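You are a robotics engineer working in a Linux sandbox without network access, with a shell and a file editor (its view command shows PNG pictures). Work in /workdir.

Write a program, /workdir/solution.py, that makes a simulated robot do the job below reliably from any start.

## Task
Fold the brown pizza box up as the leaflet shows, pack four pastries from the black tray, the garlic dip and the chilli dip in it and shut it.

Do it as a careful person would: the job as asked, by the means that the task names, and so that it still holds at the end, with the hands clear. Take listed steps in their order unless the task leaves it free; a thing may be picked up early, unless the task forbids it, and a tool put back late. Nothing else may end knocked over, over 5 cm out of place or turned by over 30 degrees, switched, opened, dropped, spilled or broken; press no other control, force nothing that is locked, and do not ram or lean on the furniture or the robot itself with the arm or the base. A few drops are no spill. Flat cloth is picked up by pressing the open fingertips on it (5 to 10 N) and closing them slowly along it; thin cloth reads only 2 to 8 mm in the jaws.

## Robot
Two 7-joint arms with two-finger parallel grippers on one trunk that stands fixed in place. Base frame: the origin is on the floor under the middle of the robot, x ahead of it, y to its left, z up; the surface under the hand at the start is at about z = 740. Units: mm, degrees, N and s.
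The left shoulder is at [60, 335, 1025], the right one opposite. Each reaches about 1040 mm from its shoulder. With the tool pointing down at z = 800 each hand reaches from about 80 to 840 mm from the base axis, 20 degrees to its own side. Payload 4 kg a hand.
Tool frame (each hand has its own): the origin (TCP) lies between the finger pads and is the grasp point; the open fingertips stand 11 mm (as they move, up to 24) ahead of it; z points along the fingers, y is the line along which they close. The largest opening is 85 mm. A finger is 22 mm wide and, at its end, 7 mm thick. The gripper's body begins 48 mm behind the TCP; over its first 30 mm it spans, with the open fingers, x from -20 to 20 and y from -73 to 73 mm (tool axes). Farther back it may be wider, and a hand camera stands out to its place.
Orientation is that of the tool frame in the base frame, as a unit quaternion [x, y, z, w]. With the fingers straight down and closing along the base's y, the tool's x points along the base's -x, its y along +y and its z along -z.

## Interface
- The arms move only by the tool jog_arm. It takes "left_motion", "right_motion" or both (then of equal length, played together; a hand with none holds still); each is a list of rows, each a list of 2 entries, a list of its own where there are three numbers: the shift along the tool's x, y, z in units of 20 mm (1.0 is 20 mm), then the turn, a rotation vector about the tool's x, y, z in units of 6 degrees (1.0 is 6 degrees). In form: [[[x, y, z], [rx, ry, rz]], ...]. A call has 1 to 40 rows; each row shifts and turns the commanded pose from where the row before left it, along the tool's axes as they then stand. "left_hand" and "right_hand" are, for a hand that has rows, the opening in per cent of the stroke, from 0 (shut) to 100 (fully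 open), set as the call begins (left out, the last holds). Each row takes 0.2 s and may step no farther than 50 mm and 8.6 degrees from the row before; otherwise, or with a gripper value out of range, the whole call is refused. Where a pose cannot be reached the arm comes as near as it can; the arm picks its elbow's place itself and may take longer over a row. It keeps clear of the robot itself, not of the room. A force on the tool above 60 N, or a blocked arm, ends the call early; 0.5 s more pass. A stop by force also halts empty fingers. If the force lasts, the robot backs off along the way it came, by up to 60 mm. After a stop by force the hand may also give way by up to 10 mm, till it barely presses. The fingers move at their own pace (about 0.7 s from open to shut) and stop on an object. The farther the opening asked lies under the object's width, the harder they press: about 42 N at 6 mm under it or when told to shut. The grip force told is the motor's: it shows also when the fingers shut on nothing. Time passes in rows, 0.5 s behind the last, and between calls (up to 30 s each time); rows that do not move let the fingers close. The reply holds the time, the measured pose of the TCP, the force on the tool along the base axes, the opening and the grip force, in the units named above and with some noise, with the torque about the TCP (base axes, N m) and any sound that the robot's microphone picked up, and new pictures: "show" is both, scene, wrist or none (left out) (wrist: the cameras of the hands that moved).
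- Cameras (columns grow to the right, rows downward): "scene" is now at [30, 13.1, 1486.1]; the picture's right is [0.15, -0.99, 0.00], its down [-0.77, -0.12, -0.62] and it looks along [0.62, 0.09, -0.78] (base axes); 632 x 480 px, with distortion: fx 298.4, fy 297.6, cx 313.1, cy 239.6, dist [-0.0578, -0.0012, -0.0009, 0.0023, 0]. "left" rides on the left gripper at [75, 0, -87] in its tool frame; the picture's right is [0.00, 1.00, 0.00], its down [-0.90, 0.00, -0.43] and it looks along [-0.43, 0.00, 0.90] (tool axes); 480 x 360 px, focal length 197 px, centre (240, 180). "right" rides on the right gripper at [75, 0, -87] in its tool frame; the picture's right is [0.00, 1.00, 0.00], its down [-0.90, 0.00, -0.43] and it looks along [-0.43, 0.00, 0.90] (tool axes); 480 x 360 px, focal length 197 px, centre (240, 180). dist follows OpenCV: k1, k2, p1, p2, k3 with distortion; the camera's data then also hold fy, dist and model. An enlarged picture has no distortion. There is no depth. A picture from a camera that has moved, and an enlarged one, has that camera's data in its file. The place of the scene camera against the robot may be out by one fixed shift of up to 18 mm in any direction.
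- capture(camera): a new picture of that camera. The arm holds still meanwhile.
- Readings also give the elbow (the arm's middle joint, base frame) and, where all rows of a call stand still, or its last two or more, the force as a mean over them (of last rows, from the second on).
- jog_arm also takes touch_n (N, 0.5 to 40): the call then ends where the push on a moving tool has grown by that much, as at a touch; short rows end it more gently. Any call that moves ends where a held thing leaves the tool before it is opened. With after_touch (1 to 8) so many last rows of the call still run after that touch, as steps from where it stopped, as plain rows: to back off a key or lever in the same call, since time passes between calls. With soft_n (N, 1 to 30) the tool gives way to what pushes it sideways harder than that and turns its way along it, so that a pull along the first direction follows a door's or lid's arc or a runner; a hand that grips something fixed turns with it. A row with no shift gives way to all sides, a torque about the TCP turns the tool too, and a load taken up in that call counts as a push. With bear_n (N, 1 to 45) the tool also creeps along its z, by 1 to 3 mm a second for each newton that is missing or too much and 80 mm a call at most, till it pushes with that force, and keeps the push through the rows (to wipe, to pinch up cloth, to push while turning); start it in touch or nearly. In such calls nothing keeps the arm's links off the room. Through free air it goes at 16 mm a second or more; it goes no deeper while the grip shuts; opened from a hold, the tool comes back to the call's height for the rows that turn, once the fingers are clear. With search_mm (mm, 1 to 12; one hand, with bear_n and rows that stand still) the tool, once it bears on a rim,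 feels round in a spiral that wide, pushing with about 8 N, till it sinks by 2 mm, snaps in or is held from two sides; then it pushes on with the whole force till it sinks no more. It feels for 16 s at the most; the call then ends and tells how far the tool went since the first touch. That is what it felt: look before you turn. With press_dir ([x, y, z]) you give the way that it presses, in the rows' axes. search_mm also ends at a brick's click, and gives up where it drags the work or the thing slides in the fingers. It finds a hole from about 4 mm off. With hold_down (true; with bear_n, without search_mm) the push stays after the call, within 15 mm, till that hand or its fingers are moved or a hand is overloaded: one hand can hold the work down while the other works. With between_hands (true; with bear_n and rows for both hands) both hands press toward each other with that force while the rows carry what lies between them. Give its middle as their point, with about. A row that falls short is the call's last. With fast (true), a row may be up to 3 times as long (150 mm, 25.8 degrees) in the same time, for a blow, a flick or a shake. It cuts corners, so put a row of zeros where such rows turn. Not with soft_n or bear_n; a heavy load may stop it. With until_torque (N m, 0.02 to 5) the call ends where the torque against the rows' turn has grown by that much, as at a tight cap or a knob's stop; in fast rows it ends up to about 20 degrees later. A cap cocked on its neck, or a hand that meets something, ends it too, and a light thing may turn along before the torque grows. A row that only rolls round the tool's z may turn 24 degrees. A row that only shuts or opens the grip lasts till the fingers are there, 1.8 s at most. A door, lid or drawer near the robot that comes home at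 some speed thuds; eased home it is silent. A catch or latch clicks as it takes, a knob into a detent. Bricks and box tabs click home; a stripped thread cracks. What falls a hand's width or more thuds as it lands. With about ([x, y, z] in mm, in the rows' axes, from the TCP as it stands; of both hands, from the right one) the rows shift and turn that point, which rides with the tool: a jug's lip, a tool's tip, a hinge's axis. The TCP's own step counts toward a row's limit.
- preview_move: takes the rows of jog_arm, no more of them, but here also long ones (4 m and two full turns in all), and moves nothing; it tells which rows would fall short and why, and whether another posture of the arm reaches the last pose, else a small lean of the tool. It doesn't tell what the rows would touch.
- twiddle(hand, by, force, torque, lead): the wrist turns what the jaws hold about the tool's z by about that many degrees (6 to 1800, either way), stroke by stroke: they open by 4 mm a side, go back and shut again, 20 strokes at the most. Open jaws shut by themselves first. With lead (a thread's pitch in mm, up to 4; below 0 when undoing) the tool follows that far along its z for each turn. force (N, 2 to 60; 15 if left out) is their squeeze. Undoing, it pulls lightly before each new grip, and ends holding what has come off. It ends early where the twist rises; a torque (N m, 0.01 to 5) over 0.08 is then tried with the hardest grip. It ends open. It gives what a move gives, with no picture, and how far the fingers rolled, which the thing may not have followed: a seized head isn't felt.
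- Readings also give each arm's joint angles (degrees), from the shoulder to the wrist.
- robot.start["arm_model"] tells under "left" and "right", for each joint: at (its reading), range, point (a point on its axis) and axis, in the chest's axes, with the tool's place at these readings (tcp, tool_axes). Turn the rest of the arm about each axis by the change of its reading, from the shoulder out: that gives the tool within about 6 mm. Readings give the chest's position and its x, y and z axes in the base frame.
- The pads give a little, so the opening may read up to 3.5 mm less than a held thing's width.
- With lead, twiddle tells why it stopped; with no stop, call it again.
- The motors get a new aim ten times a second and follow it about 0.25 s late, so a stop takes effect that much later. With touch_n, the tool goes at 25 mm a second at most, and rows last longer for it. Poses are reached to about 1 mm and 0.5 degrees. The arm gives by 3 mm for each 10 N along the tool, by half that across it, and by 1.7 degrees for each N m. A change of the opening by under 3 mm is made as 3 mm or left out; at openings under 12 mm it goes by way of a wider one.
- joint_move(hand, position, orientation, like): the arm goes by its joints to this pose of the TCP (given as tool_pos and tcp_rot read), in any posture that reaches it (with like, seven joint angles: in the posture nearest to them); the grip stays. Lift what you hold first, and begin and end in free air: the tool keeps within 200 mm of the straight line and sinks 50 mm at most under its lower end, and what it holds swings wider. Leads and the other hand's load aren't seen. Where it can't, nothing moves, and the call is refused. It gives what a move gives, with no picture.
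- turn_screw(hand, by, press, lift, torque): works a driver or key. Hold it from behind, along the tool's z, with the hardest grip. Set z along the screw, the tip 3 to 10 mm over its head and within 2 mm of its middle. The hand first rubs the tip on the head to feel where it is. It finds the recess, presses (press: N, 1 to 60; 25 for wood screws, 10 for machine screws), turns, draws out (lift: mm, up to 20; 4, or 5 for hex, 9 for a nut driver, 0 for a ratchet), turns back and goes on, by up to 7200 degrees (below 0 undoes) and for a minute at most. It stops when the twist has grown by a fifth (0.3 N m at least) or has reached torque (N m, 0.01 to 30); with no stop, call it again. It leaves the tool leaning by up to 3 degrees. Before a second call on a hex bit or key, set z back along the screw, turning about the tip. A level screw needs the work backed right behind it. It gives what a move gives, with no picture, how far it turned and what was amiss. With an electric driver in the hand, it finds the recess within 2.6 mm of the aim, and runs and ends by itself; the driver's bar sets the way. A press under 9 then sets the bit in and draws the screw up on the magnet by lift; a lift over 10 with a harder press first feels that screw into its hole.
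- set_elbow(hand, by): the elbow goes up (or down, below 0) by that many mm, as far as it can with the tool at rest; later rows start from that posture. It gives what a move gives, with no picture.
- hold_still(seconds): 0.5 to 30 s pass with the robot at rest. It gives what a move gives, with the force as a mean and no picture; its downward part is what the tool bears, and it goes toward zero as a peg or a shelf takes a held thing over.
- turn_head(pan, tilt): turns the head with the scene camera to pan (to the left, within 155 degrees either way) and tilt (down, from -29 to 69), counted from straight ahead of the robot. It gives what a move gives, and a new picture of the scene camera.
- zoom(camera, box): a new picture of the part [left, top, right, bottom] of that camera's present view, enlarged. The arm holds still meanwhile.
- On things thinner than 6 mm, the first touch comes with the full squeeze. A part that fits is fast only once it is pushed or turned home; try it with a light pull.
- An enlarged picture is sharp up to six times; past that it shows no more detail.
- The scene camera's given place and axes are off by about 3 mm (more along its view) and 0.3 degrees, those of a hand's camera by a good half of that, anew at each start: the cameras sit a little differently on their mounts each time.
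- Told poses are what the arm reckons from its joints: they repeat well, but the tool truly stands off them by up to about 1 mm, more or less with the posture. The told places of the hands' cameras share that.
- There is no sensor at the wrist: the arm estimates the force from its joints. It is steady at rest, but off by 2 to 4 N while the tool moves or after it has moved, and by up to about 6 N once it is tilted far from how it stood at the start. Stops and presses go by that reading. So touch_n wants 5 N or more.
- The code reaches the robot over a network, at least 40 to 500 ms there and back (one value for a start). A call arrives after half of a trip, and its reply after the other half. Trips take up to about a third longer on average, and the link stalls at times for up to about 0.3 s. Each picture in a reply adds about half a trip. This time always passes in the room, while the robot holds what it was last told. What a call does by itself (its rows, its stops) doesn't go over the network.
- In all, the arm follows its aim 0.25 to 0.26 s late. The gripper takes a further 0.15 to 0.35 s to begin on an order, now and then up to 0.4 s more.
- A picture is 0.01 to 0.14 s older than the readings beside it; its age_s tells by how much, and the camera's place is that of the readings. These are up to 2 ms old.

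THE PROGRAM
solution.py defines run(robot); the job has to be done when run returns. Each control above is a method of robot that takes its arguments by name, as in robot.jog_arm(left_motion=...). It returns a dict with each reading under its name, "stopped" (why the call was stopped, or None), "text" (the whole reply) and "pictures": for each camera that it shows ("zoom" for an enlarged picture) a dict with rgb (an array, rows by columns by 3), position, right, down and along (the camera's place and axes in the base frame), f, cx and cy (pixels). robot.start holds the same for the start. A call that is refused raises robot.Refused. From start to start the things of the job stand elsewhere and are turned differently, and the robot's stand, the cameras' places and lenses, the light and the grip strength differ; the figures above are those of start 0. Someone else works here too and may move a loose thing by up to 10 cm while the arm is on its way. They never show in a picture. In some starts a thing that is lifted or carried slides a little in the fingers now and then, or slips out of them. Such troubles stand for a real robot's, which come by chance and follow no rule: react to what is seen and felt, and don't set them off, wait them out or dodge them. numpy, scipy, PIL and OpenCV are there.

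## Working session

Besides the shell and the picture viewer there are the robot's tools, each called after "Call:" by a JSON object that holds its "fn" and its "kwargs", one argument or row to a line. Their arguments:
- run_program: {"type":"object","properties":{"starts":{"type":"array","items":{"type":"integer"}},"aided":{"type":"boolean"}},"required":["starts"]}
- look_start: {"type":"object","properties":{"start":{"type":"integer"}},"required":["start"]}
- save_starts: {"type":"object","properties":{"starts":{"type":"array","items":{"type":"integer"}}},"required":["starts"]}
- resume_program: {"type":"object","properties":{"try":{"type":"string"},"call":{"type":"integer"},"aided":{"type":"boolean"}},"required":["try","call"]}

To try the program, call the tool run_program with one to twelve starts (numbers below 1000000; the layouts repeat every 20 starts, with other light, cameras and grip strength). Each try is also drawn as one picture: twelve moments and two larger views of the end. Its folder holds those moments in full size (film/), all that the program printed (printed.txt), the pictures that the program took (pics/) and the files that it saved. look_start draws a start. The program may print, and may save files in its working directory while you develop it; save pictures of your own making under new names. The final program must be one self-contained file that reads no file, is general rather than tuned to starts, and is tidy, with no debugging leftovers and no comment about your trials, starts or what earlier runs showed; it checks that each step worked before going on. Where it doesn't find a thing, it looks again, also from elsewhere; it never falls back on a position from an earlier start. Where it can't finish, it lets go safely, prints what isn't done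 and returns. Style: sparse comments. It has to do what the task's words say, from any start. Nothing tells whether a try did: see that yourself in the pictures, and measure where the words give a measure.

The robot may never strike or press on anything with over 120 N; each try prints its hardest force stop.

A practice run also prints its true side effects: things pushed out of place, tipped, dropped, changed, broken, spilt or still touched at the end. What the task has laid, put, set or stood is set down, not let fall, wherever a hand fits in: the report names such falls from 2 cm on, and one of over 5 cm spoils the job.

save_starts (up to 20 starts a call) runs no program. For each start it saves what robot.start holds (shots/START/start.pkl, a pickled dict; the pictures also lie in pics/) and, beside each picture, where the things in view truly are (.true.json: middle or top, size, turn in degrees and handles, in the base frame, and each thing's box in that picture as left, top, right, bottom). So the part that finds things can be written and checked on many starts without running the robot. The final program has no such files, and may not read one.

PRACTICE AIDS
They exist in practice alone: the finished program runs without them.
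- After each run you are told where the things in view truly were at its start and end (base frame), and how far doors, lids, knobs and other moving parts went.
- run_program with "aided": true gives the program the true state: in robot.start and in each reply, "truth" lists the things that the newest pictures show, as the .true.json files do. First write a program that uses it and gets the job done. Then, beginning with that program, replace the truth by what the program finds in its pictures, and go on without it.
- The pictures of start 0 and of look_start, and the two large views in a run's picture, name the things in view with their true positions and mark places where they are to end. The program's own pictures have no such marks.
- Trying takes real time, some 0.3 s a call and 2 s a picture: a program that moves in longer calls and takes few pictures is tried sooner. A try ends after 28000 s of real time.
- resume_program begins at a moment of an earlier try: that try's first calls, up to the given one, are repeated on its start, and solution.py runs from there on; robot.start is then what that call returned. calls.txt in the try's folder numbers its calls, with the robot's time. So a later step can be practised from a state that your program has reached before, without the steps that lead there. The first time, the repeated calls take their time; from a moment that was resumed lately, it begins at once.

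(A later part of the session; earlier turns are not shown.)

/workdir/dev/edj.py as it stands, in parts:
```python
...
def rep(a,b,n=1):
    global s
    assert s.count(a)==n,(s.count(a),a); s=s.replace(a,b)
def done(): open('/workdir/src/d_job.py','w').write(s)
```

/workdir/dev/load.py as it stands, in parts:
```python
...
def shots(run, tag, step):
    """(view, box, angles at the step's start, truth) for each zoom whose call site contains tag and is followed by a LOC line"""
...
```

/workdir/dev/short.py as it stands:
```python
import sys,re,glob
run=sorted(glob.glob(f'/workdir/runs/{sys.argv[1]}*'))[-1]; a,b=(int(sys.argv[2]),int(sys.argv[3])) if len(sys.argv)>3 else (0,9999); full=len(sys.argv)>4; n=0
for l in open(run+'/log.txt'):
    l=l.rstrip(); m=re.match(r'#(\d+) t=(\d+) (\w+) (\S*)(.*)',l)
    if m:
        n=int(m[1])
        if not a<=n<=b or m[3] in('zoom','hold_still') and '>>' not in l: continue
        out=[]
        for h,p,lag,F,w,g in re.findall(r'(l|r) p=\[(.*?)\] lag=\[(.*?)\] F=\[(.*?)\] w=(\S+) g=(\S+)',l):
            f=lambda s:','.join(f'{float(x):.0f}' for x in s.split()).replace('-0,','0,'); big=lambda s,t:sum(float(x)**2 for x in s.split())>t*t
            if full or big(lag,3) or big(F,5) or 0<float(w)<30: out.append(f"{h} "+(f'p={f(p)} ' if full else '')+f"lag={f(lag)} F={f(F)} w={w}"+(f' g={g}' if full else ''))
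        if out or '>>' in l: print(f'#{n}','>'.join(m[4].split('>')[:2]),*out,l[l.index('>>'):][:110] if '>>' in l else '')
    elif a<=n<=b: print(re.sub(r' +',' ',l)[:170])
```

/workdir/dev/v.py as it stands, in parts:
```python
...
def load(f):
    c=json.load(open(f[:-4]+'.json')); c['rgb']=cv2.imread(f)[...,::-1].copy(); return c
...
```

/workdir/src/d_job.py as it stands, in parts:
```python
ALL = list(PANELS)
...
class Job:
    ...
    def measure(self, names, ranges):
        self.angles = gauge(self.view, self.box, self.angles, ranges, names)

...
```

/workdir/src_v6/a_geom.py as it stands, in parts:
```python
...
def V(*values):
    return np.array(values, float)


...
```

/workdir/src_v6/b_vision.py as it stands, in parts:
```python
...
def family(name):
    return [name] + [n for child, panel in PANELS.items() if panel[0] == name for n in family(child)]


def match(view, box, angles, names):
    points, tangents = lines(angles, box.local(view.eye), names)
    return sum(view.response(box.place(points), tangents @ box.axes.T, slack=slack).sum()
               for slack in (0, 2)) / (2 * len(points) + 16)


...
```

```bash
cd /workdir && sed -n '/def start_crease/,/def in_box/p;/def shut/,/def steps/p' src/d_job.py; python3 dev/short.py 087_start246 225 292 | grep -v "^#" | cut -c1-170; python3 dev/short.py 087_start248 345 376 | cut -c1-170 | grep -v "^#"
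```

```text
    def start_crease(self, name, azimuth, reach):
        """Pinches a flat panel of the raised lid from the lid's end, and turns it about its crease."""
        arms, hand, sx = self.arms, self.hands[1], PANELS[name][1][0]
        spot = V(121 * sx, -243 if sx else -301, CARD / 2)

        def jaws(skew, angle=0):
            R, t = folded({**self.angles, name: angle})[name]
            x, z = (self.box.axes @ R @ rot(Z, skew) @ axis for axis in (X * cos(azimuth), Y))
            return posed(self.box.place(R @ spot + t) - tips(0) * z, np.c_[x, np.cross(z, x), z],
                         self.box.yaw + self.box.front * azimuth)
        skew = easiest(hand, LEANS[:13], lambda skew: [jaws(skew), drawn_back(jaws(skew), 120), jaws(skew, reach)])
        arms.move(hand, drawn_back(jaws(skew), 120), drawn_back(jaws(skew), 50), width=36)
        arms.move(hand, jaws(skew), step=14)
        arms.grip(hand, 0, 4)
        if not 1 < arms.width(hand) < 8:
            arms.grip(hand, 36)
            raise Trouble(f'the {name} is not between the fingers')
        arms.move(hand, *[jaws(skew, angle) for angle in np.linspace(0, reach, 9)[1:]], turn=6)
        self.angles[name] = .55 * reach
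        arms.wait(3)
        arms.move(hand, *[jaws(skew, angle) for angle in np.linspace(reach, .55 * reach, 5)[1:]])
        arms.grip(hand, 24)
        arms.move(hand, drawn_back(arms.aim[hand], 120), step=25)

    def stand_up(self):
        if self.retry:
            self.aside()
            self.measure_lid()
        if self.angle('floor'):
            self.tip(self.take_front(), 0)
        if self.angle('floor'):
            raise Trouble('the box still lies on its lid')

    def lay_on_lid(self):
        """Starts the creases of the wings and the flap, and tips the box so that the table backs the lid."""
        self.stand_up()
        jaws = self.take_front()
        self.measure(family('back'), {'back': self.angle('back') + span(6, .75)})
        for name, azimuth, reach in (('far wing', 0, 80), ('near wing', 180, 80), ('flap', 180, 56)):
            if self.angle(name) < 15:
                self.start_crease(name, azimuth, reach)
        self.arms.move(self.hands[1], np.r_[self.box.point(0, -430, 230), self.arms.aim[self.hands[1]][3], 0, 0])
        self.tip(jaws, self.angle('back') - 2)
        if not self.angle('floor'):
            raise Trouble('the box does not lie on its lid')

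    def lid_panel(self, name):
        """Folds a wing or the flap while the other hand presses the lid on the table."""
        arms, (sx, sy, _) = self.arms, PANELS[name][1]
        holder, folder = self.hands[::-1 if sx < 0 else 1]
        if sx:
            spot, y = ((0, -175), -245) if sx > 0 else ((10, -270), -202)
            crease, azimuth, leans = (97 * sx, y), 90 + 90 * sx, [(k * sx, -20 * sx) for k in (12, 9, 6, 3)]
            fold, limits = (158, (3, 8, 9), 8, 60), (88, 78)
        else:
            # The flap stays short of square: pressing on the front wall, it keeps the lid shut.
            spot, crease, azimuth, leans = (0, -190), (0, -286), 90, [(0, -42)]
            fold, limits = (102, (7, 9, 10), 1, 40), (46, 35)

        def leaf():
            return Leaf(self.box, crease, (sx, sy), 42)
        if self.retry:
            self.aside()
            self.measure_lid()
        if self.angle(name) < 15 or not self.angle('floor'):
            self.lay_on_lid()
        lean = easiest(folder, leans, lambda lean: [shift(leaf().finger(25, azimuth, lean), 12 * sx * X)])
        slant = (0, -10 if sx < 0 else 15)
        arms.go({holder: [self.box.pose((*spot, 175), 90, slant)], folder: [shift(leaf().finger(25, azimuth, lean), 165 * Z)]},
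                widths={holder: 85, folder: 0})
        self.locate(['front', name])
        held = self.hold(holder, self.box, spot, 90, slant, 28)
        self.bend(folder, name, leaf(), azimuth, lean, *fold)
        self.unhold(holder, held)
        self.aside()
        self.locate(['front', name])
        self.measure_panel(name)
        self.demand(name, *limits)

    def in_box(self, spot):
    def shut(self):
        """One hand closes the lid and backs the box; the other stops the box in front, then tucks the flap in."""
        arms, (front, back) = self.arms, self.hands

        def jaws(y, z, lean):
            return self.box.pose((0, y, z), 0, (0, -lean), (0, -42.5, tips(85)))

        def pushing(angle):
            radius, off = np.interp(angle, (0, 30, 63), (75, 70, 60)), np.interp(angle, (0, 42), (6, 1.3))
            return jaws(-81.5 + radius * sin(angle) - off * cos(angle), 52.3 + radius * cos(angle) + off * sin(angle), 48)

        def embracing(angle):
            lean = 90 - angle + np.degrees(np.arcsin((1.3 + 34.3 * sin(angle) - 2 * cos(angle)) / 85))
            return jaws(-83.5 + 85 * cos(lean), 18 + 85 * sin(lean), lean)

        def nail(y, z, lean=18):
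            return self.box.pose((0, y, z), 90, (0, lean), (-11, 0, tips(0)))
        self.travel(back, np.r_[self.box.point(0, -400, 160), self.box.yaw, 0, 0], width=85)
        self.travel(front, nail(109, 115, 30), width=0)
        self.locate(['back'])
        self.measure(family('back'), {'back': np.arange(15, 72, 1.5), 'lid': np.arange(0, 70 if self.retry else 9, 3.)})
        R, t = folded(self.angles)['lid']
        _, end_y, end_z = R @ V(0, -285.5, 0) + t
        low = min(end_z - 28, 127)
        arms.move(back, jaws(end_y - 90, low + 20, 48))
        arms.move(front, nail(109, 115, 30), nail(99, 35, 30))
        arms.move(front, nail(84, 35, 30), step=6)
        arms.move(back, jaws(end_y - 40, low, 48))
        arms.move(back, jaws(end_y + 10, low, 48), jaws(max(end_y + 10, -181), 127, 48), step=12)
        arms.move(back, *[pushing(angle) for angle in np.linspace(0, 56, 8)], embracing(63), embracing(67), step=12)
        arms.move(front, nail(112, 45, 30), nail(118, 105, 25), step=12)
        arms.move(front, nail(95, 105), nail(75, 92), nail(58, 84), step=6)
        arms.go({front: [nail(59, 73), nail(61, 62)], back: [embracing(74), embracing(82)]}, step=4, turn=2)
        arms.move(back, embracing(86), step=4, turn=2)
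        arms.move(front, nail(85, 66), step=5)
        arms.move(front, nail(120, 130))
        arms.move(back, embracing(90), arms.pressing(back, embracing(90), -6 * Z), step=3, turn=2)
        arms.move(back, shift(embracing(90), self.box.vec(0, -6, 6)), shift(embracing(90), self.box.vec(0, -20, 30)), step=5)
        arms.rise(back, 80)
        self.angles.update({'back': 90, 'lid': 90, 'flap': 88, 'far back ear': 90, 'near back ear': 90})
        self.aside()
        self.locate(['lid'])
        self.measure(family('lid'), {'lid': np.arange(10, 100.)})
        self.demand('lid', 80, 80)

    def steps(self):
 LOC [501. 12.9],0.5 moved=2 score=0.46 err=[-2. 20.9],0.5 tilt=39 Rfe=90 Lfe=90 fw=89 wt=86 iw=93 flap=28
 EST Rs=90 Ls=90 Rfe=90 Lfe=90 Rbe=82 Lbe=84 fw=90 wt=88 iw=92 bw=42 flap=31 Rw=95 Lw=44 clicks 2 edge 348.0
=== 9 fold the far wing from call 231
 LOC [500. 13.4],1.0 moved=2 score=0.57 err=[-3. 21.4],1.0 tilt=39 Rbe=85 Lbe=86 wt=86 iw=93 bw=39 lid=3 Rw=96 Lw=44
TROUBLE the box was not found ['lid_panel:1366', 'locate:1724', 'locate:871']
 EST Rs=90 Ls=90 Rfe=90 Lfe=90 Rbe=82 Lbe=84 fw=90 wt=88 iw=92 bw=42 flap=31 Rw=95 Lw=44 clicks 2 edge 348.0
 LOC [501.8 11.9],0.1 moved=4 score=0.62 err=[-1.2 0.9],0.2 tilt=0 Rfe=90 Lfe=90 fw=89 wt=86 iw=93 flap=27
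 LOC [501.8 11.6],0.4 moved=1 score=0.82 err=[-1.2 0.6],0.4 tilt=0 Rfe=90 Lfe=90 fw=89 wt=86 iw=93 lid=5 flap=27
 LOC [501.8 11.9],0.3 moved=0 score=0.67 err=[-1.2 0.9],0.3 tilt=0 Rs=89 Ls=90 Rfe=90 Lfe=90 fw=89 wt=86 iw=93 flap=27
 LOC [501.2 10.4],1.9 moved=5 score=0.45 err=[-3.8 18.4],1.9 tilt=38 Rfe=90 Lfe=90 fw=90 wt=86 iw=94 flap=27
 LOC [503.8 11.4],1.2 moved=4 score=0.68 err=[-1.2 19.4],1.2 tilt=38 Rbe=85 Lbe=86 wt=86 iw=94 bw=38 lid=5 Rw=96 Lw=97
 LOC [502.8 13.1],1.0 moved=2 score=0.55 err=[-2.2 19.1],1.0 tilt=37 Rfe=90 Lfe=90 fw=90 wt=86 iw=94 flap=27
 EST Rs=90 Ls=90 Rfe=90 Lfe=90 Rbe=82 Lbe=84 fw=90 wt=88 iw=92 bw=40 flap=31 Rw=95 Lw=95 clicks 2 edge 348.0
=== 10 fold the flap from call 276
 LOC [503. 13.1],0.7 moved=1 score=0.57 err=[-2. 19.1],0.8 tilt=37 Rbe=85 Lbe=85 wt=86 bw=37 lid=3 flap=27 Rw=96 Lw=97
TROUBLE the box was not found ['lid_panel:1366', 'locate:1724', 'locate:871']
 EST Rs=90 Ls=90 Rfe=90 Lfe=90 Rbe=82 Lbe=84 fw=90 wt=88 iw=92 bw=40 flap=31 Rw=95 Lw=95 clicks 2 edge 348.0
 LOC [504.2 11.4],0.4 moved=3 score=0.71 err=[-0.8 0.4],0.4 tilt=0 Rfe=90 Lfe=90 fw=90 wt=86 iw=94 flap=58
 LOC [485. 75.8],-0.0 moved=2 score=0.75 err=[ 1. -0.2],0.0 tilt=0 Ls=90 Lfe=90 Lbe=85 wt=85 iw=94 bw=37 Lw=96
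 EST Rs=90 Ls=90 Rfe=90 Lfe=90 Rbe=86 Lbe=86 fw=90 wt=88 iw=92 bw=36 flap=52 Rw=92 Lw=95 clicks 2 edge 299.0
=== 18 shut the lid from call 353
 LOC [485.2 75.1],-0.0 moved=1 score=0.79 err=[ 1.2 -0.9],0.0 tilt=0 Rs=90 Ls=90 Rfe=90 Lfe=90 fw=90 wt=85 iw=94 flap=56
 LOC [484.5 75.6],0.5 moved=2 score=0.36 err=[ 0.5 -0.4],0.5 tilt=0 Rfe=90 Lfe=90 fw=90 wt=85 iw=94 flap=86
TROUBLE the lid stands at 68 degrees ['shut:1668', 'demand:906']
 EST Rs=90 Ls=90 Rfe=90 Lfe=90 Rbe=90 Lbe=90 fw=90 wt=88 iw=92 bw=90 lid=68 flap=88 Rw=92 Lw=95 clicks 2 edge 299.0
```

View /workdir/runs/087_start248/film.png

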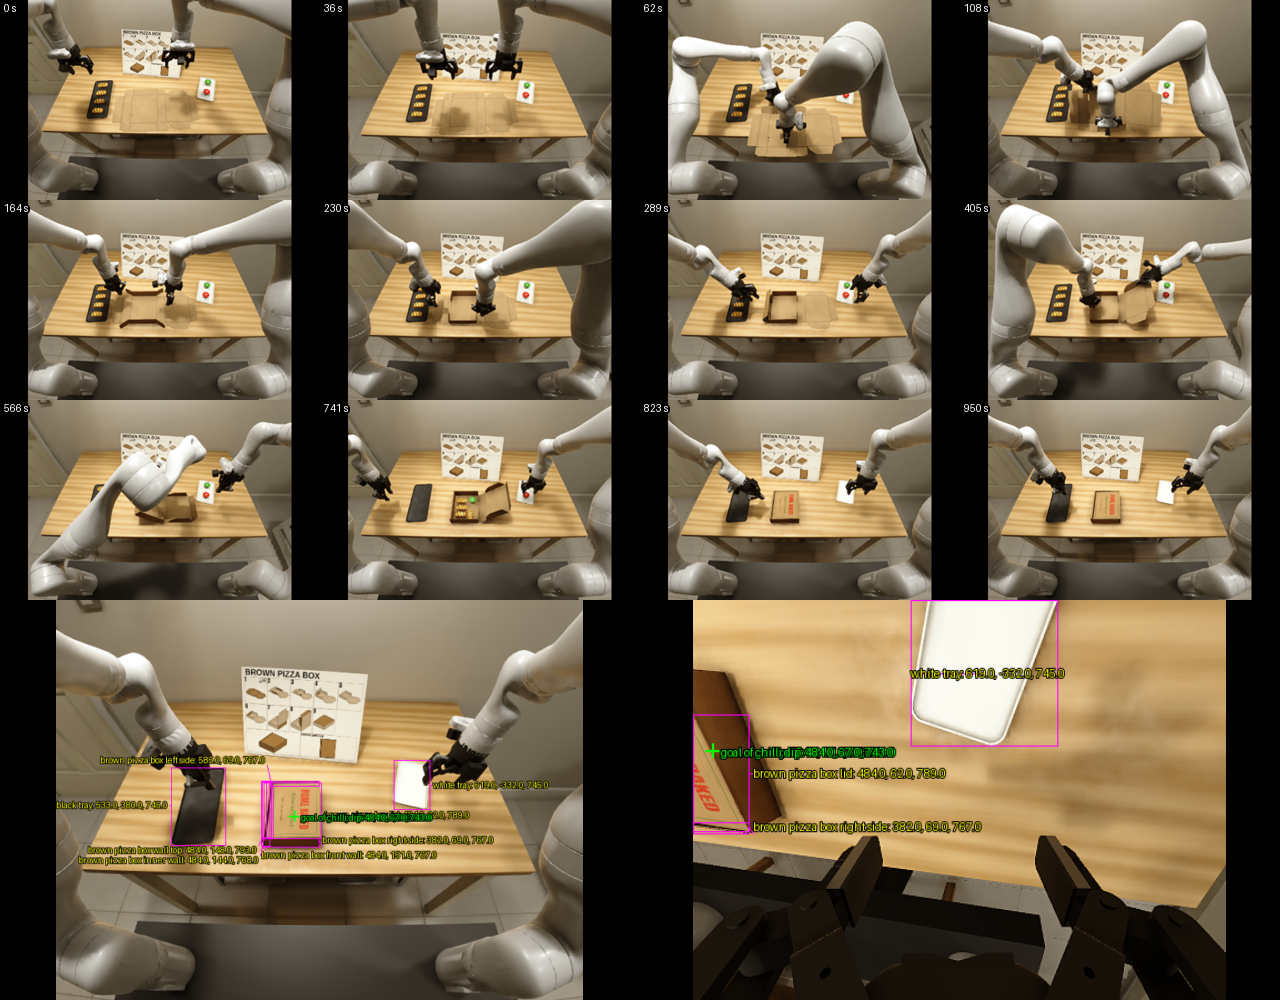

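```bash
cd /workdir && cat > dev/ml.py <<'E'
exec(open('/workdir/dev/load.py').read())
F=family('lid')
for run in sorted(glob.glob('/workdir/runs/08[07]_start*')+glob.glob('/workdir/runs/071_start*')):
    S=list(shots(run,'shut',18))
    if len(S)<2: continue
    p,view,box,angles,T=S[1]
    angles.update({'back': 90, 'lid': 90, 'flap': 88, 'far back ear': 90, 'near back ear': 90})
    A=np.arange(10,100.); sc=V(*[match(view,box,{**angles,'lid':a},F) for a in A]); s2=V(*[match(view,box,{**angles,'lid':a},ALL) for a in A])
    f=lambda s:f"{A[s.argmax()]:.0f} shut={s[A>=84].max():.2f} open={s[A<80].max():.2f}@{A[s[A<80].argmax()]:.0f}"
    print(run[-12:],p[-12:-9],f(sc),'|',f(s2))
E
python3 dev/ml.py; sed -n '/def in_box/,/def shut/p' src/d_job.py
```

```text
071_start220 436 93 shut=0.72 open=0.42@69 | 93 shut=0.55 open=0.48@69
071_start221 428 90 shut=0.23 open=0.06@77 | 99 shut=0.44 open=0.36@77
071_start222 491 92 shut=0.47 open=0.27@79 | 83 shut=0.45 open=0.40@79
071_start224 465 92 shut=0.77 open=0.30@47 | 91 shut=0.50 open=0.40@36
071_start225 400 91 shut=0.37 open=0.13@49 | 91 shut=0.55 open=0.40@35
071_start226 430 92 shut=0.61 open=0.25@77 | 92 shut=0.62 open=0.50@79
071_start227 435 93 shut=0.43 open=0.14@47 | 93 shut=0.65 open=0.49@70
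071_start228 402 88 shut=0.42 open=0.19@68 | 88 shut=0.45 open=0.30@69
080_start223 431 95 shut=0.46 open=0.28@64 | 95 shut=0.57 open=0.44@65
080_start229 456 93 shut=0.57 open=0.27@76 | 93 shut=0.55 open=0.48@77
080_start230 463 96 shut=0.24 open=0.19@64 | 96 shut=0.39 open=0.31@64
080_start231 442 93 shut=0.57 open=0.22@79 | 93 shut=0.53 open=0.45@79
080_start232 438 93 shut=0.29 open=0.09@45 | 95 shut=0.65 open=0.53@31
080_start233 483 93 shut=0.33 open=0.08@77 | 93 shut=0.51 open=0.40@77
080_start236 428 92 shut=0.67 open=0.38@67 | 92 shut=0.56 open=0.46@75
087_start240 432 93 shut=0.75 open=0.44@50 | 93 shut=0.64 open=0.59@50
087_start241 439 99 shut=0.28 open=0.12@19 | 99 shut=0.46 open=0.40@76
087_start242 425 99 shut=0.27 open=0.08@54 | 99 shut=0.50 open=0.41@54
087_start243 429 94 shut=0.28 open=0.21@69 | 95 shut=0.53 open=0.40@69
087_start244 445 94 shut=0.21 open=0.05@32 | 94 shut=0.55 open=0.48@32
087_start245 423 94 shut=0.23 open=0.16@51 | 94 shut=0.46 open=0.33@51
087_start246 507 93 shut=0.56 open=0.20@76 | 93 shut=0.56 open=0.44@79
087_start247 415 93 shut=0.24 open=0.07@32 | 94 shut=0.59 open=0.54@32
087_start248 423 88 shut=0.06 open=0.06@68 | 95 shut=0.37 open=0.27@68
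087_start249 423 95 shut=0.19 open=0.06@32 | 95 shut=0.59 open=0.50@32
    def in_box(self, spot):
        return (abs(self.box.local(V(*spot[:2], TABLE))[:2]) < (100, 80)).all()

    def outside(self, kind, view, middle, halves, step, fallen):
        """The things of this kind in the picture that are not packed yet, the nearest to the middle first."""
        things = find(kind, view, middle[0] + span(halves[0], step), middle[1] + span(halves[1], step), fallen)
        packed = [self.box.point(*slot[1:3])[:2] for slot in self.packed]
        return sorted((thing for thing in things if thing[0] > self.edge and all(norm(thing[:2] - at) > 20 for at in packed)),
                      key=lambda thing: norm(thing[:2] - middle[:2]))

    def hand_for(self, spot):
        """Gives the hand on this spot's side, and takes the other away from the box."""
        hand, other = HANDS[::1 if spot[1] > self.box.centre[1] - 80 * self.box.front else -1]
        if abs(self.arms.aim[other][1] - self.box.centre[1]) < 380:
            away = V(min(self.box.centre[0], 520), self.box.centre[1] + 430 * SIDE[other], TABLE + 150)
            self.travel(other, np.r_[away, self.arms.aim[other][3], 0, 0])
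        return hand

    def look_from_above(self, kind, spot):
        hand, spot = self.hand_for(spot), V(*spot[:2], TABLE + 150)
        spot[2] = max(spot[2], self.headroom(spot))
        self.travel(hand, within_reach(hand, np.r_[spot, 0, 0, 0]), width=85, show='wrist')
        return self.outside(kind, self.wrist_view(hand), spot, (160, 160), 1.5, True)

    def look_from_afar(self, kind, side, fallen):
        middle = V(self.edge + 250, 340 * side, TABLE)
        things = self.outside(kind, self.scene(middle, 370), middle, (270, 370), 1.5, fallen)
        return sorted((thing for thing in things if not self.in_box(thing)),
                      key=lambda thing: (thing[3] != UPRIGHT, norm(thing[:2] - self.box.centre[:2])))

    def looks(self, kind):
        """Looks where a thing was lost, then on its usual side, on the other, and where the box may hide it."""
        usual = 1 if kind == 'pastry' else -1
        if self.lost is not None:
            yield self.look_from_above(kind, self.lost)
        yield from (self.look_from_afar(kind, side, False) for side in (usual, -usual))
        self.park()
        yield from (self.look_from_afar(kind, side, True) for side in (usual, -usual))
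        yield from (self.look_from_above(kind, self.box.point(x, y)) for x, y in ((0, 0), (160, 0), (160, -230), (0, -330)))

    def wrist_view(self, hand):
        return View(self.arms.read['pictures'][hand])

    def headroom(self, points):
        """The least height at which a hand clears the box's walls and its raised lid at these places."""
        lid, (x, y, _) = corners(self.angles, family('lid')), self.box.local(points).T
        by_lid = (abs(x) < 210) & (y < -60) & (y > lid[:, 1].min() - 110)
        return TABLE + np.where(by_lid, lid[:, 2].max() + 42, np.where((abs(x) < 190) & (abs(y) < 170), 92, 0))

    def travel(self, hand, tool, **options):
        """Goes to a pose, over the box where that is in the way."""
        marks = np.linspace(self.arms.aim[hand], tool, 13)
        floor = self.headroom(marks[:, :3])
        marks[:, 2] = np.max([marks[:, 2], floor, np.r_[floor[1:], 0], np.r_[0, floor[:-1]]], 0)
        self.arms.move(hand, *[within_reach(hand, mark) for mark in marks], tool, **options)

    def room_for(self, tool, opening, load=11):
        """How far the hand, and a load of this half length in it, stays from the box at this pose."""
        card = self.box.place(rims(self.angles))
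        x, y, z = ((card - tool[:3]) @ orient(*tool[3:])).T
        behind = tips(opening) - z
        half_x = np.interp(behind, (25, 35, 41, 100, 104, 170), (load, 11, 20, 20, 38, 48))
        half_y = (np.interp(behind, (0, 35, 51, 88), (7, 14, 31, 62)) + opening * np.interp(behind, (45, 88), (.5, .13)))
        hand = np.max([abs(x) - half_x, abs(y) - half_y, -behind], 0)
        camera = np.max([abs(x - 65) - 32, abs(y) - 28, z + 62], 0)
        return min(hand.min(), camera.min())

    def best_grip(self, hand, kind, thing, azimuth, others):
        """The pose, opening and width of the grip that keeps best clear of the box and of other things."""
        if kind == 'pastry':
            ways = ((False, (0, 180)), (True, (90, -90)))
        else:
            ways = ((False, (90, -90) if thing[3] == ON_SIDE else range(0, 360, 15)),)
        grips = []
        for endways, turns in ways:
            width = breadth(kind, thing, endways)
            for turn, more in itertools.product(turnable(hand, thing[2] + V(*turns)), (18, 12, 7)):
                covered = fingers(thing, turn, width + more)
                over_rim = (abs(self.room.clearance(covered[:, None]) + 5) < 11).any()
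                tool = within_reach(hand, pose((*thing[:2], TABLE + 8 + 5 * over_rim), turn, at=tips(width) * Z), 50)
                room = min(gap(covered, others), self.room_for(tool, width + more) + 2)
                worth = min(4, room) - 3 * endways - .1 * over_rim + .01 * more - .002 * abs(turn - azimuth)
                grips.append((worth, tool, width + more, width))
        return max(grips, key=lambda grip: grip[0])[1:]

    def grip_lightly(self, hand, kind, tool, opening, width):
        """Closes in one go to a little under the thing's width; across a pastry only so far that it just carries."""
        arms = self.arms
        arms.move(hand, np.r_[tool[:2], arms.aim[hand][2], tool[3:]], drawn_back(tool, 45), width=opening)
        arms.move(hand, drawn_back(tool, 30), tool, step=10, **({} if self.lost is None else {'touch_n': 7}))
        arms.grip(hand, width - (1.5 + 1.2 * self.misses if width == 36 else 4.5), show='wrist')
        arms.taken_at[hand], self.gripped = tool, self.wrist_view(hand)

    def holds(self, hand):
        """Whether the gripped thing is still there. A light grip hardly shows in the force, so the camera is asked."""
        if self.arms.squeeze(hand) > 3:
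            return True
        self.arms.call('capture', camera=hand)
        return alike(self.gripped, self.wrist_view(hand)) > .52

    def lift(self, hand, kind, *way):
        self.arms.move(hand, *way or [shift(self.arms.aim[hand], 33 * Z)], step=10)
        if not self.holds(hand):
            self.misses += 1
            raise Trouble(f'the {kind} has not come up')

    def set_down(self, hand, tool, opening):
        self.arms.move(hand, shift(tool, 8 * Z), touch_n=8)
        self.arms.taken_at.pop(hand)
        self.arms.move(hand, shift(tool, 3 * Z), tool)
        self.arms.grip(hand, opening)
        self.arms.move(hand, drawn_back(tool, 25), step=20)

    def way_to_roll(self, hand, kind, thing, others):
        """The hand's azimuth for rolling a thing where it lies, or None if there is no room for that."""
        if (self.room.clearance(thing[None]) > 58 and gap(thing[None, :2], others) > 58
                and self.edge + 55 < thing[0] < self.edge + 270):
            turn = wrap(thing[2], 180) if kind == 'pastry' else thing[2]
            for azimuth in turnable(hand, (turn - 90, turn + 90)):
                poses = [rolling(kind, thing, azimuth, lean, 13) for lean in (-35, 10, 52)]
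                if all(268 < wrist_reach(hand, tool) < 705 and self.room_for(tool, 82) > 8 for tool in poses):
                    return azimuth
        return None

    def roll(self, hand, kind, thing, azimuth):
        """Turns a fallen thing onto its next face."""
        heights = (13, 19) if kind == 'pastry' else (13.5, 22)
        before, after = heights[::-1] if thing[3] == ON_SIDE else heights
        width, held = breadth(kind, thing, True), functools.partial(rolling, kind, thing, azimuth)
        self.travel(hand, held(0, 70))
        self.grip_lightly(hand, kind, held(-35, before), width + 16, width)
        self.lift(hand, kind, held(-35, 31))
        self.arms.move(hand, held(52, 31), step=8, turn=6)
        self.set_down(hand, held(52, after), width + 14)
        self.arms.move(hand, drawn_back(held(52, after), 60), held(0, 70))

    def free_spot(self, hand, kind, thing, others):
        """Where to lay a thing to grip it again: on its tray if it is upright there, else where it can be rolled."""
        def worth(spot):
            body = np.vstack([fingers(spot, spot[2], 16), fingers(spot, spot[2] + 90, 46)])
            around = np.vstack([body, fingers(spot, spot[2], 48), fingers(spot, spot[2] + 90, 74)])
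            return min(6, gap(around, others)) - max(0, 12 + self.room.clearance(body[:, None]).max())
        if thing[3] == UPRIGHT and self.room.clearance(thing[None]) < 0:
            spots = [thing + V(*offset, 0, 0) for offset in itertools.product(span(90, 3), repeat=2)]
            spot = max(spots, key=lambda spot: worth(spot) - .03 * norm(spot - thing))
            if worth(spot) > 2:
                return spot
        spots = [V(x, y, 0, thing[3]) for x in self.edge + np.arange(75, 255, 15) for y in span(555, 15)]
        for spot in sorted(spots, key=lambda spot: norm(spot[:2] - thing[:2])):
            if all(self.way_to_roll(hand, kind, spot + V(x, y, 0, 0), others) is not None
                   for x, y in ((-10, -10), (10, 10), (-10, 10), (10, -10))):
                return spot
        raise Trouble(f'there is no room to turn the {kind} over')

    def ground(self, spot):
        """The point of the table, the tray or the box's floor at this spot."""
        point = V(*spot[:2], TABLE)
        return point + Z * (CARD if self.in_box(spot) else 3.5 * (self.room.clearance(point[None]) < 0))

    def placing(self, thing, tool, spot, azimuth):
        """The pose at this azimuth that puts a thing, gripped at the pose `tool`, on this spot."""
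        turn = rot(Z, azimuth - tool[3])
        return np.r_[self.ground(spot) + turn @ (tool[:3] - self.ground(thing)), azimuth, turn[:2, :2] @ tool[4:]]

    def take(self, hand, kind, thing, azimuth):
        """Grips a thing, after moving it clear or turning it upright if need be. Gives where it lay and the grip."""
        others = []
        for _ in range(9):
            tool, opening, _ = self.best_grip(hand, kind, thing, azimuth, others)
            back = 18 * (self.room_for(tool, opening) > 20)
            self.travel(hand, shift(tool, rot(Z, tool[3]) @ V(-back, 0, 50)), width=opening, show='wrist')
            view, fallen = self.wrist_view(hand), self.lost is not None or thing[3] != UPRIGHT
            seen = self.outside(kind, view, thing, (130, 130), 1., fallen)
            if not seen:
                raise Trouble(f'the {kind} is not where it was seen')
            before, thing = thing, seen[0]
            others = [(name, other) for name in KINDS for other in find(name, view, *thing[:2, None] + span(130, 1.))
                      if norm(other[:2] - thing[:2]) > 28]
            if norm(thing[:2] - before[:2]) > 12:
                continue
            tool, opening, width = self.best_grip(hand, kind, thing, azimuth, others)
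            if thing[3] == UPRIGHT and width == breadth(kind, thing):
                self.grip_lightly(hand, kind, tool, opening, width)
                return thing, tool
            way = None if thing[3] == UPRIGHT else self.way_to_roll(hand, kind, thing, others)
            if thing[3] != UPRIGHT:
                self.lost = thing
            if way is not None:
                self.roll(hand, kind, thing, way)
                continue
            spot = self.free_spot(hand, kind, thing, others)
            ends = turnable(hand, tool[3] + spot[2] - thing[2] + V(0, 180))
            place = self.placing(thing, tool, spot, min(ends, key=lambda end: abs(end - tool[3])))
            self.grip_lightly(hand, kind, tool, opening, width)
            self.lift(hand, kind)
            self.travel(hand, shift(place, 33 * Z), step=25)
            self.set_down(hand, place, width + 10)
            thing = V(*spot[:2], thing[2] + place[3] - tool[3], thing[3])
        raise Trouble(f'the {kind} cannot be gripped')

    def carry_to_wall(self, hand, place):
        """Carries a thing low over the table, round the lid if need be, to the wall nearest to its place."""
        start, (x, y, _) = self.arms.aim[hand], self.box.local(place[:3])
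        end = corners(self.angles, family('lid'))[:, 1].min() - 85
        along = self.box.local(start[:3])[1]
        gates = ([(x, 132, place[3])] if along > 0 else
                 [(150, end, self.box.yaw)] * int(along < end) + [(150, y, self.box.yaw)])
        way = [start] + [shift(self.placing(start, start, self.box.point(x, y), turn), 3 * Z) for x, y, turn in gates]
        way = [within_reach(hand, mark) for a, b in zip(way, way[1:]) for mark in np.linspace(a, b, 9)[1:]]
        if all(self.room_for(mark, 44, 34) > 3 and wrist_reach(hand, mark) < 712 for mark in way):
            self.arms.move(hand, *way, step=30)

    def filled(self, hand, slot):
        """Whether the hand's camera sees the thing in its place."""
        spot = self.box.point(*slot[1:3])
        for height in (45, 40):
            self.arms.rise(hand, height, show='wrist')
            things = find(slot[0], self.wrist_view(hand), *spot[:2, None] + span(70, 1.), fallen=height == 40)
            if any(norm(thing[:2] - spot[:2]) < 16 for thing in things):
                return True
        return False

    def pack(self, slot):
        kind, x, y, azimuth = slot
        if self.retry:
            self.aside()
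            self.locate(['back'])
        thing = next((things[0] for things in self.looks(kind) if things), None)
        if thing is None:
            raise Trouble(f'no {kind} was found')
        hand = self.hand_for(thing)
        try:
            thing, tool = self.take(hand, kind, thing, self.box.yaw + self.box.front * azimuth * (hand == self.hands[0]))

            def in_slot():
                return self.placing(thing, tool, self.box.point(x, y), self.box.yaw + self.box.front * azimuth)
            self.lift(hand, kind)
            self.carry_to_wall(hand, in_slot())
            self.locate(['back'])
            self.travel(hand, shift(in_slot(), 62 * Z), step=25)
            if not self.holds(hand):
                raise Trouble(f'the {kind} has slipped out')
            self.set_down(hand, in_slot(), breadth(kind, thing) + 7)
            if not self.filled(hand, slot):
                raise Trouble(f'the {kind} is not in its place in the box')
        except Trouble:
            self.lost = self.arms.aim[hand]
            if hand in self.arms.taken_at:
                self.arms.wait(.5)
                # An empty hand must not come down on what it has lost.
                self.arms.taken_at[hand] = shift(self.arms.taken_at[hand], 22 * (not self.holds(hand)) * Z)
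            raise
        self.packed.append(slot)
        self.lost, self.misses = None, 0

    def shut(self):
```

```bash
cd /workdir && python3 dev/short.py 087_start241 293 299 full | cut -c1-150;  python3 dev/short.py 087_start244 336 348 full | cut -c1-170
```

```text
#293 pack:1602>take:1552 l p=434,351,776,69,0,0 lag=-1,1,0 F=0,2,-1 w=54.5 g=0.0 
#294 pack:1602>take:1552 l p=434,351,776,69,0,0 lag=-1,1,0 F=0,2,-0 w=34.5 g=0.2 
#295 pack:1606>lift:1471 l p=434,351,809,69,0,0 lag=-1,0,1 F=-2,1,-2 w=34.5 g=0.1 
#296 pack:1606>lift:1472 >> taken
#298 pack:1620>holds:1467 >> taken
TROUBLE the pastry has not come up ['pack:1606', 'lift:1474']
 EST Rs=90 Ls=90 Rfe=90 Lfe=90 Rbe=84 Lbe=84 fw=90 wt=88 iw=92 bw=37 flap=55 Rw=94 Lw=96 clicks 2 edge 250.0
#299  l p=434,351,798,69,0,0 lag=-1,1,-0 F=-2,0,-3 w=34.5 g=0.1 
#336 pack:1602>take:1552 r p=450,-349,770,-45,0,0 lag=0,0,-0 F=-1,-3,2 w=42.0 g=7.3 
#337 pack:1606>lift:1471 r p=450,-349,803,-45,0,0 lag=1,0,-0 F=-1,0,-1 w=42.0 g=7.4 
#338 pack:1607>carry_to_wall:1580 r p=624,98,804,0,-3,-2 lag=1,0,-0 F=-1,-2,1 w=42.0 g=7.7 
 LOC [474.8 143.5],-0.2 moved=1 score=1.00 err=[1.8 1.5],-0.2 tilt=0 Ls=90 Lfe=90 Lbe=86 wt=82 iw=97 bw=37 Lw=97
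#340 pack:1609>travel:1424 r p=525,99,831,90,0,0 lag=0,0,-1 F=0,-1,-0 w=42.5 g=8.3 
#341 pack:1612>set_down:1477 r p=525,99,777,90,0,0 lag=1,0,5 F=0,-1,2 w=42.5 g=8.4 >> stopped in row 2 (right hand): the force on the tool changed by as much as was asked
TROUBLE stopped in row 2 (right hand): the force on the tool changed by as much as was asked; the commanded pose now lies on the row's line, as far along as the tool got 
 EST Rs=90 Ls=90 Rfe=90 Lfe=90 Rbe=84 Lbe=86 fw=90 wt=88 iw=92 bw=36 flap=56 Rw=92 Lw=98 clicks 2 edge 249.0
#343  r p=526,100,770,90,0,0 lag=0,-1,12 F=-2,-1,1 w=42.5 g=8.4 >> stopped in row 1 (right hand): the force on the tool changed by as much as was asked; the commanded pos
#344  r p=526,99,782,90,0,0 lag=-1,0,-0 F=-1,-1,0 w=50.8 g=0.1 
#345  r p=526,99,827,90,0,0 lag=0,1,1 F=-3,-2,1 w=50.8 g=0.1 
#346  r p=526,99,900,90,0,0 lag=-1,1,1 F=0,0,1 w=50.8 g=0.0 
#347 pack:1595>aside:820 l p=475,354,959,90,0,10 lag=0,1,-0 F=1,0,0 w=43.1 g=0.0 r p=474,-256,959,90,0,-10 lag=2,0,-0 F=0,-1,3 w=50.8 g=0.1 
 LOC [475. 143.5],-0.1 moved=0 score=1.02 err=[2. 1.5],-0.1 tilt=0 Rfe=90 Lfe=90 fw=90 wt=82 iw=97 flap=56
```

```bash
cd /workdir && cat > /tmp/e.py <<'E'
exec(open('/workdir/dev/edj.py').read())
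rep("""        self.measure(family('lid'), {'lid': np.arange(10, 100.)})""", """        self.measure(ALL, {'lid': np.arange(10, 100.)})""")
done()
E
python3 /tmp/e.py; sed -n 1,59p src/a_geom.py; sed -n 41,65p src/d_job.py; sed -n '/def free_place/,/def fold_ear/p' src/d_job.py
```

```text
"""Folds the pizza box, packs four pastries and two dips in it and shuts it."""
import contextlib
import functools
import itertools

import cv2
import numpy as np
from scipy.spatial.transform import Rotation

X, Y, Z = np.eye(3)
TABLE = 740.
PLATE = 163.  # The front edge of the robot's own plate, which is level with the table.
CARD = 2.6
HANDS = ('left', 'right')
SIDE = {'left': 1, 'right': -1}


class Trouble(Exception):
    """A step did not work."""


def V(*values):
    return np.array(values, float)


def norm(v):
    return np.linalg.norm(v, axis=-1)


def unit(v):
    return v / (norm(v)[..., None] + 1e-12)


def sin(degrees):
    return np.sin(np.radians(degrees))


def cos(degrees):
    return np.cos(np.radians(degrees))


def heading(v):
    return np.degrees(np.arctan2(v[1], v[0]))


def wrap(degrees, period=360):
    return (degrees + period / 2) % period - period / 2


def rot(axis, degrees):
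    return Rotation.from_rotvec(unit(axis) * np.radians(degrees)).as_matrix()


def span(half, step):
    return np.arange(-int(half / step), int(half / step) + 1) * step


# A tool pose is [x, y, z, azimuth of the hand's camera, lean of the wrist to +x, to +y].


def fingers(thing, azimuth, opening):
    """Points on the table that open fingers cover round a thing."""
    points = V(*itertools.product((-11, 0, 11), [side * (opening / 2 + more) for side in (1, -1) for more in (0, 9)], [0]))
    return thing[:2] + (points @ rot(Z, azimuth).T)[:, :2]


def turnable(hand, azimuths):
    """These azimuths as the wrist can reach them."""
    azimuths = [wrap(azimuth + 30 * SIDE[hand]) - 30 * SIDE[hand] for azimuth in azimuths]
    return [azimuth for azimuth in azimuths if -185 <= azimuth * SIDE[hand] <= 125]


def breadth(kind, thing, endways=False):
    """How wide a thing is between the fingers."""
    if kind == 'pastry':
        return 66 if endways else (36, 23, 36)[int(thing[3])]
    return 40.5 if thing[3] == UPSIDE_DOWN else 44


def rolling(kind, thing, azimuth, lean, height):
    """The pose that holds a thing by its middle, with the wrist leaning away from the camera's side."""
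    return pose((*thing[:2], TABLE + height), azimuth, -lean * V(cos(azimuth), sin(azimuth)),
                (0, 0, tips(breadth(kind, thing, True)) - 4))

    def free_place(self, start, outline, xs, yaw=0):
        """The frame with the most room for this outline that the box can slide to."""
        def worth(frame):
            between = start.moved(*(frame.centre - start.centre)[:2] / 2, (frame.yaw - start.yaw) / 2)
            return (min(20, self.room.clearance(frame.place(outline))) - .03 * abs(frame.centre[1] - start.centre[1])
                    + .5 * min(5, self.room.clearance(between.place(outline))) - .04 * abs(frame.centre[0] - 480))
        return max((Frame(x, start.centre[1] + y, yaw, start.front) for x in xs for y in span(130, 4)), key=worth)

    def work_place(self, outline):
        return self.free_place(self.box, outline, self.edge + 152 + np.arange(0, 160, 6))

    def slide_to_edge(self):
        """Drags the flat blank with both hands until its near side overhangs the table."""
        arms, holder, gap = self.arms, self.edge_hands(self.box)[0], self.edge - PLATE
        x, slack = 153 + max(self.edge - 115, PLATE + .17 * gap), np.clip(.11 * gap, 3.5, 7)

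        def finger(hand, frame, height=0):
            point = frame.point(45, 165 if hand == self.hands[0] else -290, CARD + height)
            return pose(point, SIDE[holder] * (90 if hand == holder else 180))

        def hover(frame, *heights):
            return {hand: [finger(hand, frame, height) for height in heights] for hand in HANDS}

        def press(frames, force):
            return {hand: [arms.pressing(hand, finger(hand, frame), force) for frame in frames] for hand in HANDS}
        for _ in range(8):
            arms.go(hover(self.box, 35), widths=dict.fromkeys(HANDS, 0))
            if self.locate() > 12:
                continue
            start, way = self.box, [self.box]
            for share in (.35, .7, 1):
                way.append(self.free_place(way[-1], OUTLINE, [x + (1 - share) * (start.centre[0] - x)],
                                           (1 - share) * start.yaw))
            off = way[-1].centre - start.centre
            if abs(off[0]) < slack and abs(off[1]) < 14 and abs(start.yaw) < .3 * slack:
                return arms.go(hover(start, 100))
            way = [start.moved(*1.1 * (frame.centre - start.centre)[:2], 1.1 * (frame.yaw - start.yaw)) for frame in way[1:]]
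            arms.go(hover(start, 6))
            arms.go(press([start], -9 * Z), step=4)
            arms.go(press(way, -9 * Z + 3 * unit(off)), step=9)
            arms.go(hover(way[-1], 3, 20), step=8)
            self.box = start.moved(*off[:2], -start.yaw)
        raise Trouble("the blank does not slide to the table's edge")

    def far_side(self):
        """Rocks the blank on the table's edge, so that a finger fits under its far side, and folds that."""
        arms, flat = self.arms, self.angle('far side') < 12
        if flat:
            self.slide_to_edge()
        holder, folder = self.edge_hands(self.box)
        mirror, lever = SIDE[holder], min(30, self.edge - PLATE - 17)

        def side():
            return Leaf(self.box.facing(mirror), (101.5, -30), (1, 0), 51)

        def rocker(lean):
            edge = V(self.edge, self.box.centre[1] + 35 * mirror, TABLE)
            return pose(edge + rot(Y, min(lean, 0)) @ V(95.5 - lever, 0, CARD), 90 * mirror, (lean, 4 * mirror),
                        (11, 49.5 * mirror, tips(85)))
        lean = easiest(folder, [(26, -k) for k in range(14, 40, 2)],
                       lambda lean: [shift(side().finger(35, 180, lean), 30 * X)])
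        held, under = rocker(4), side().finger(36, 180, lean, 22)
        if flat:
            arms.go({holder: [shift(rocker(-16), 70 * Z), shift(rocker(-16), 14 * Z)],
                     folder: [shift(under, V(24, 0, 90))]}, widths={holder: 85, folder: 0})
            arms.move(holder, arms.pressing(holder, rocker(-16), -8 * Z), step=2.5)
            arms.move(folder, shift(under, 24 * X))
            arms.move(folder, under, step=6)
            if arms.force(folder) > 9:
                raise Trouble('the finger does not get under the far side')
            stages = ((-13, 14, 37, 0), (-10, 26, 38, 4), (-5, 34, 41, 7), (0, 36, 43, 8), (4, 36, 45, 8))
            arms.go({holder: [arms.pressing(holder, rocker(tilt), -load * Z) for tilt, load, _, _ in stages],
                     folder: [arms.pressing(folder, side().finger(angle, 180, lean, 20), push * side().inward(50))
                              for _, _, angle, push in stages]}, step=3, turn=1.5)
            self.locate(['far side'])
            self.push_over(folder, side(), 180, lean, 48, 150, (7, 6, 24), 8, 75)
        else:
            arms.move(holder, shift(held, 90 * Z), shift(held, 8 * Z), width=85)
            arms.move(holder, arms.pressing(holder, held, -36 * Z), step=5)
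            self.bend(folder, 'far side', side(), 180, lean, 150, (3, 6, 24), 8, 75)
        self.unhold(holder, held)
        self.aside()
        self.locate(['far side'])
        self.measure_panel('far side')
        self.demand('far side', 83, 76)

    def lift_near_side(self):
        """Carries the blank back onto the table by its far side, and tilts it while the near side is held flat."""
        arms, (front, back) = self.arms, self.hands

        def jaws(box, tilt=0, lean=0, height=0):
            corner = V(-101.5 + 203 * cos(tilt), 40, 203 * sin(tilt) + height)
            return box.pose(corner + 22 * V(sin(lean), 0, cos(lean)), 90, (lean, 18))
        goal = self.work_place(WALLS_ROOM)
        arms.go({front: [shift(jaws(self.box), 90 * Z)], back: [goal.pose((-60, -200, 140), 180, (0, -10))]},
                widths={front: 50, back: 85})
        self.pinch(front, lambda box: shift(jaws(box), 2 * X), 50, 1, 8)
        arms.move(front, jaws(self.box, height=2), jaws(goal, height=2), jaws(goal), step=12, turn=3)
        self.box = goal
        self.locate()
        box, slip = self.box, jaws(goal) - jaws(self.box)
        held = self.hold(back, box, (-122, -35), 180, (0, -2), 25)
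        arc = [jaws(box, tilt, -.35 * tilt) + slip for tilt in np.linspace(0, 46, 9)]
        arms.move(front, *arc[1:], step=14)
        arms.wait(6)
        self.unhold(back, held, 60)
        arms.move(back, shift(held, box.vec(-10, -40, 110)))
        arms.move(front, *arc[-2::-1], step=14)
        arms.release(front, 50)
        arms.rise(front, 80)
        self.angles['near side'] = 24

    def near_side(self):
        if self.angle('near side') < 14:
            self.lift_near_side()
        holder, folder = HANDS[::1 if self.box.centre[1] > 0 else -1]

        def side():
            return Leaf(self.box.facing(SIDE[holder]), (-101.5, -45), (-1, 0), 51)
        lean = easiest(folder, [(-12, -k) for k in (15, 10, 5)], lambda lean: [shift(side().finger(20, 0, lean), -12 * X)])
        self.aside()
        self.arms.go({holder: [side().box.pose((15, 25, 110), 0, (3, 2))], folder: [shift(side().finger(20, 0, lean), 100 * Z)]})
        self.locate(['near side'])
        held = self.hold(holder, side().box, (15, 25), 0, (3, 2))
        self.bend(folder, 'near side', side(), 0, lean, 149, (1, 5, 24), 8, 75)
        self.unhold(holder, held)
        self.aside()
        self.locate(['near side'])
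        self.measure_panel('near side')
        self.demand('near side', 83, 76)

    def fold_ear(self, hand, name, sx, sy):
```

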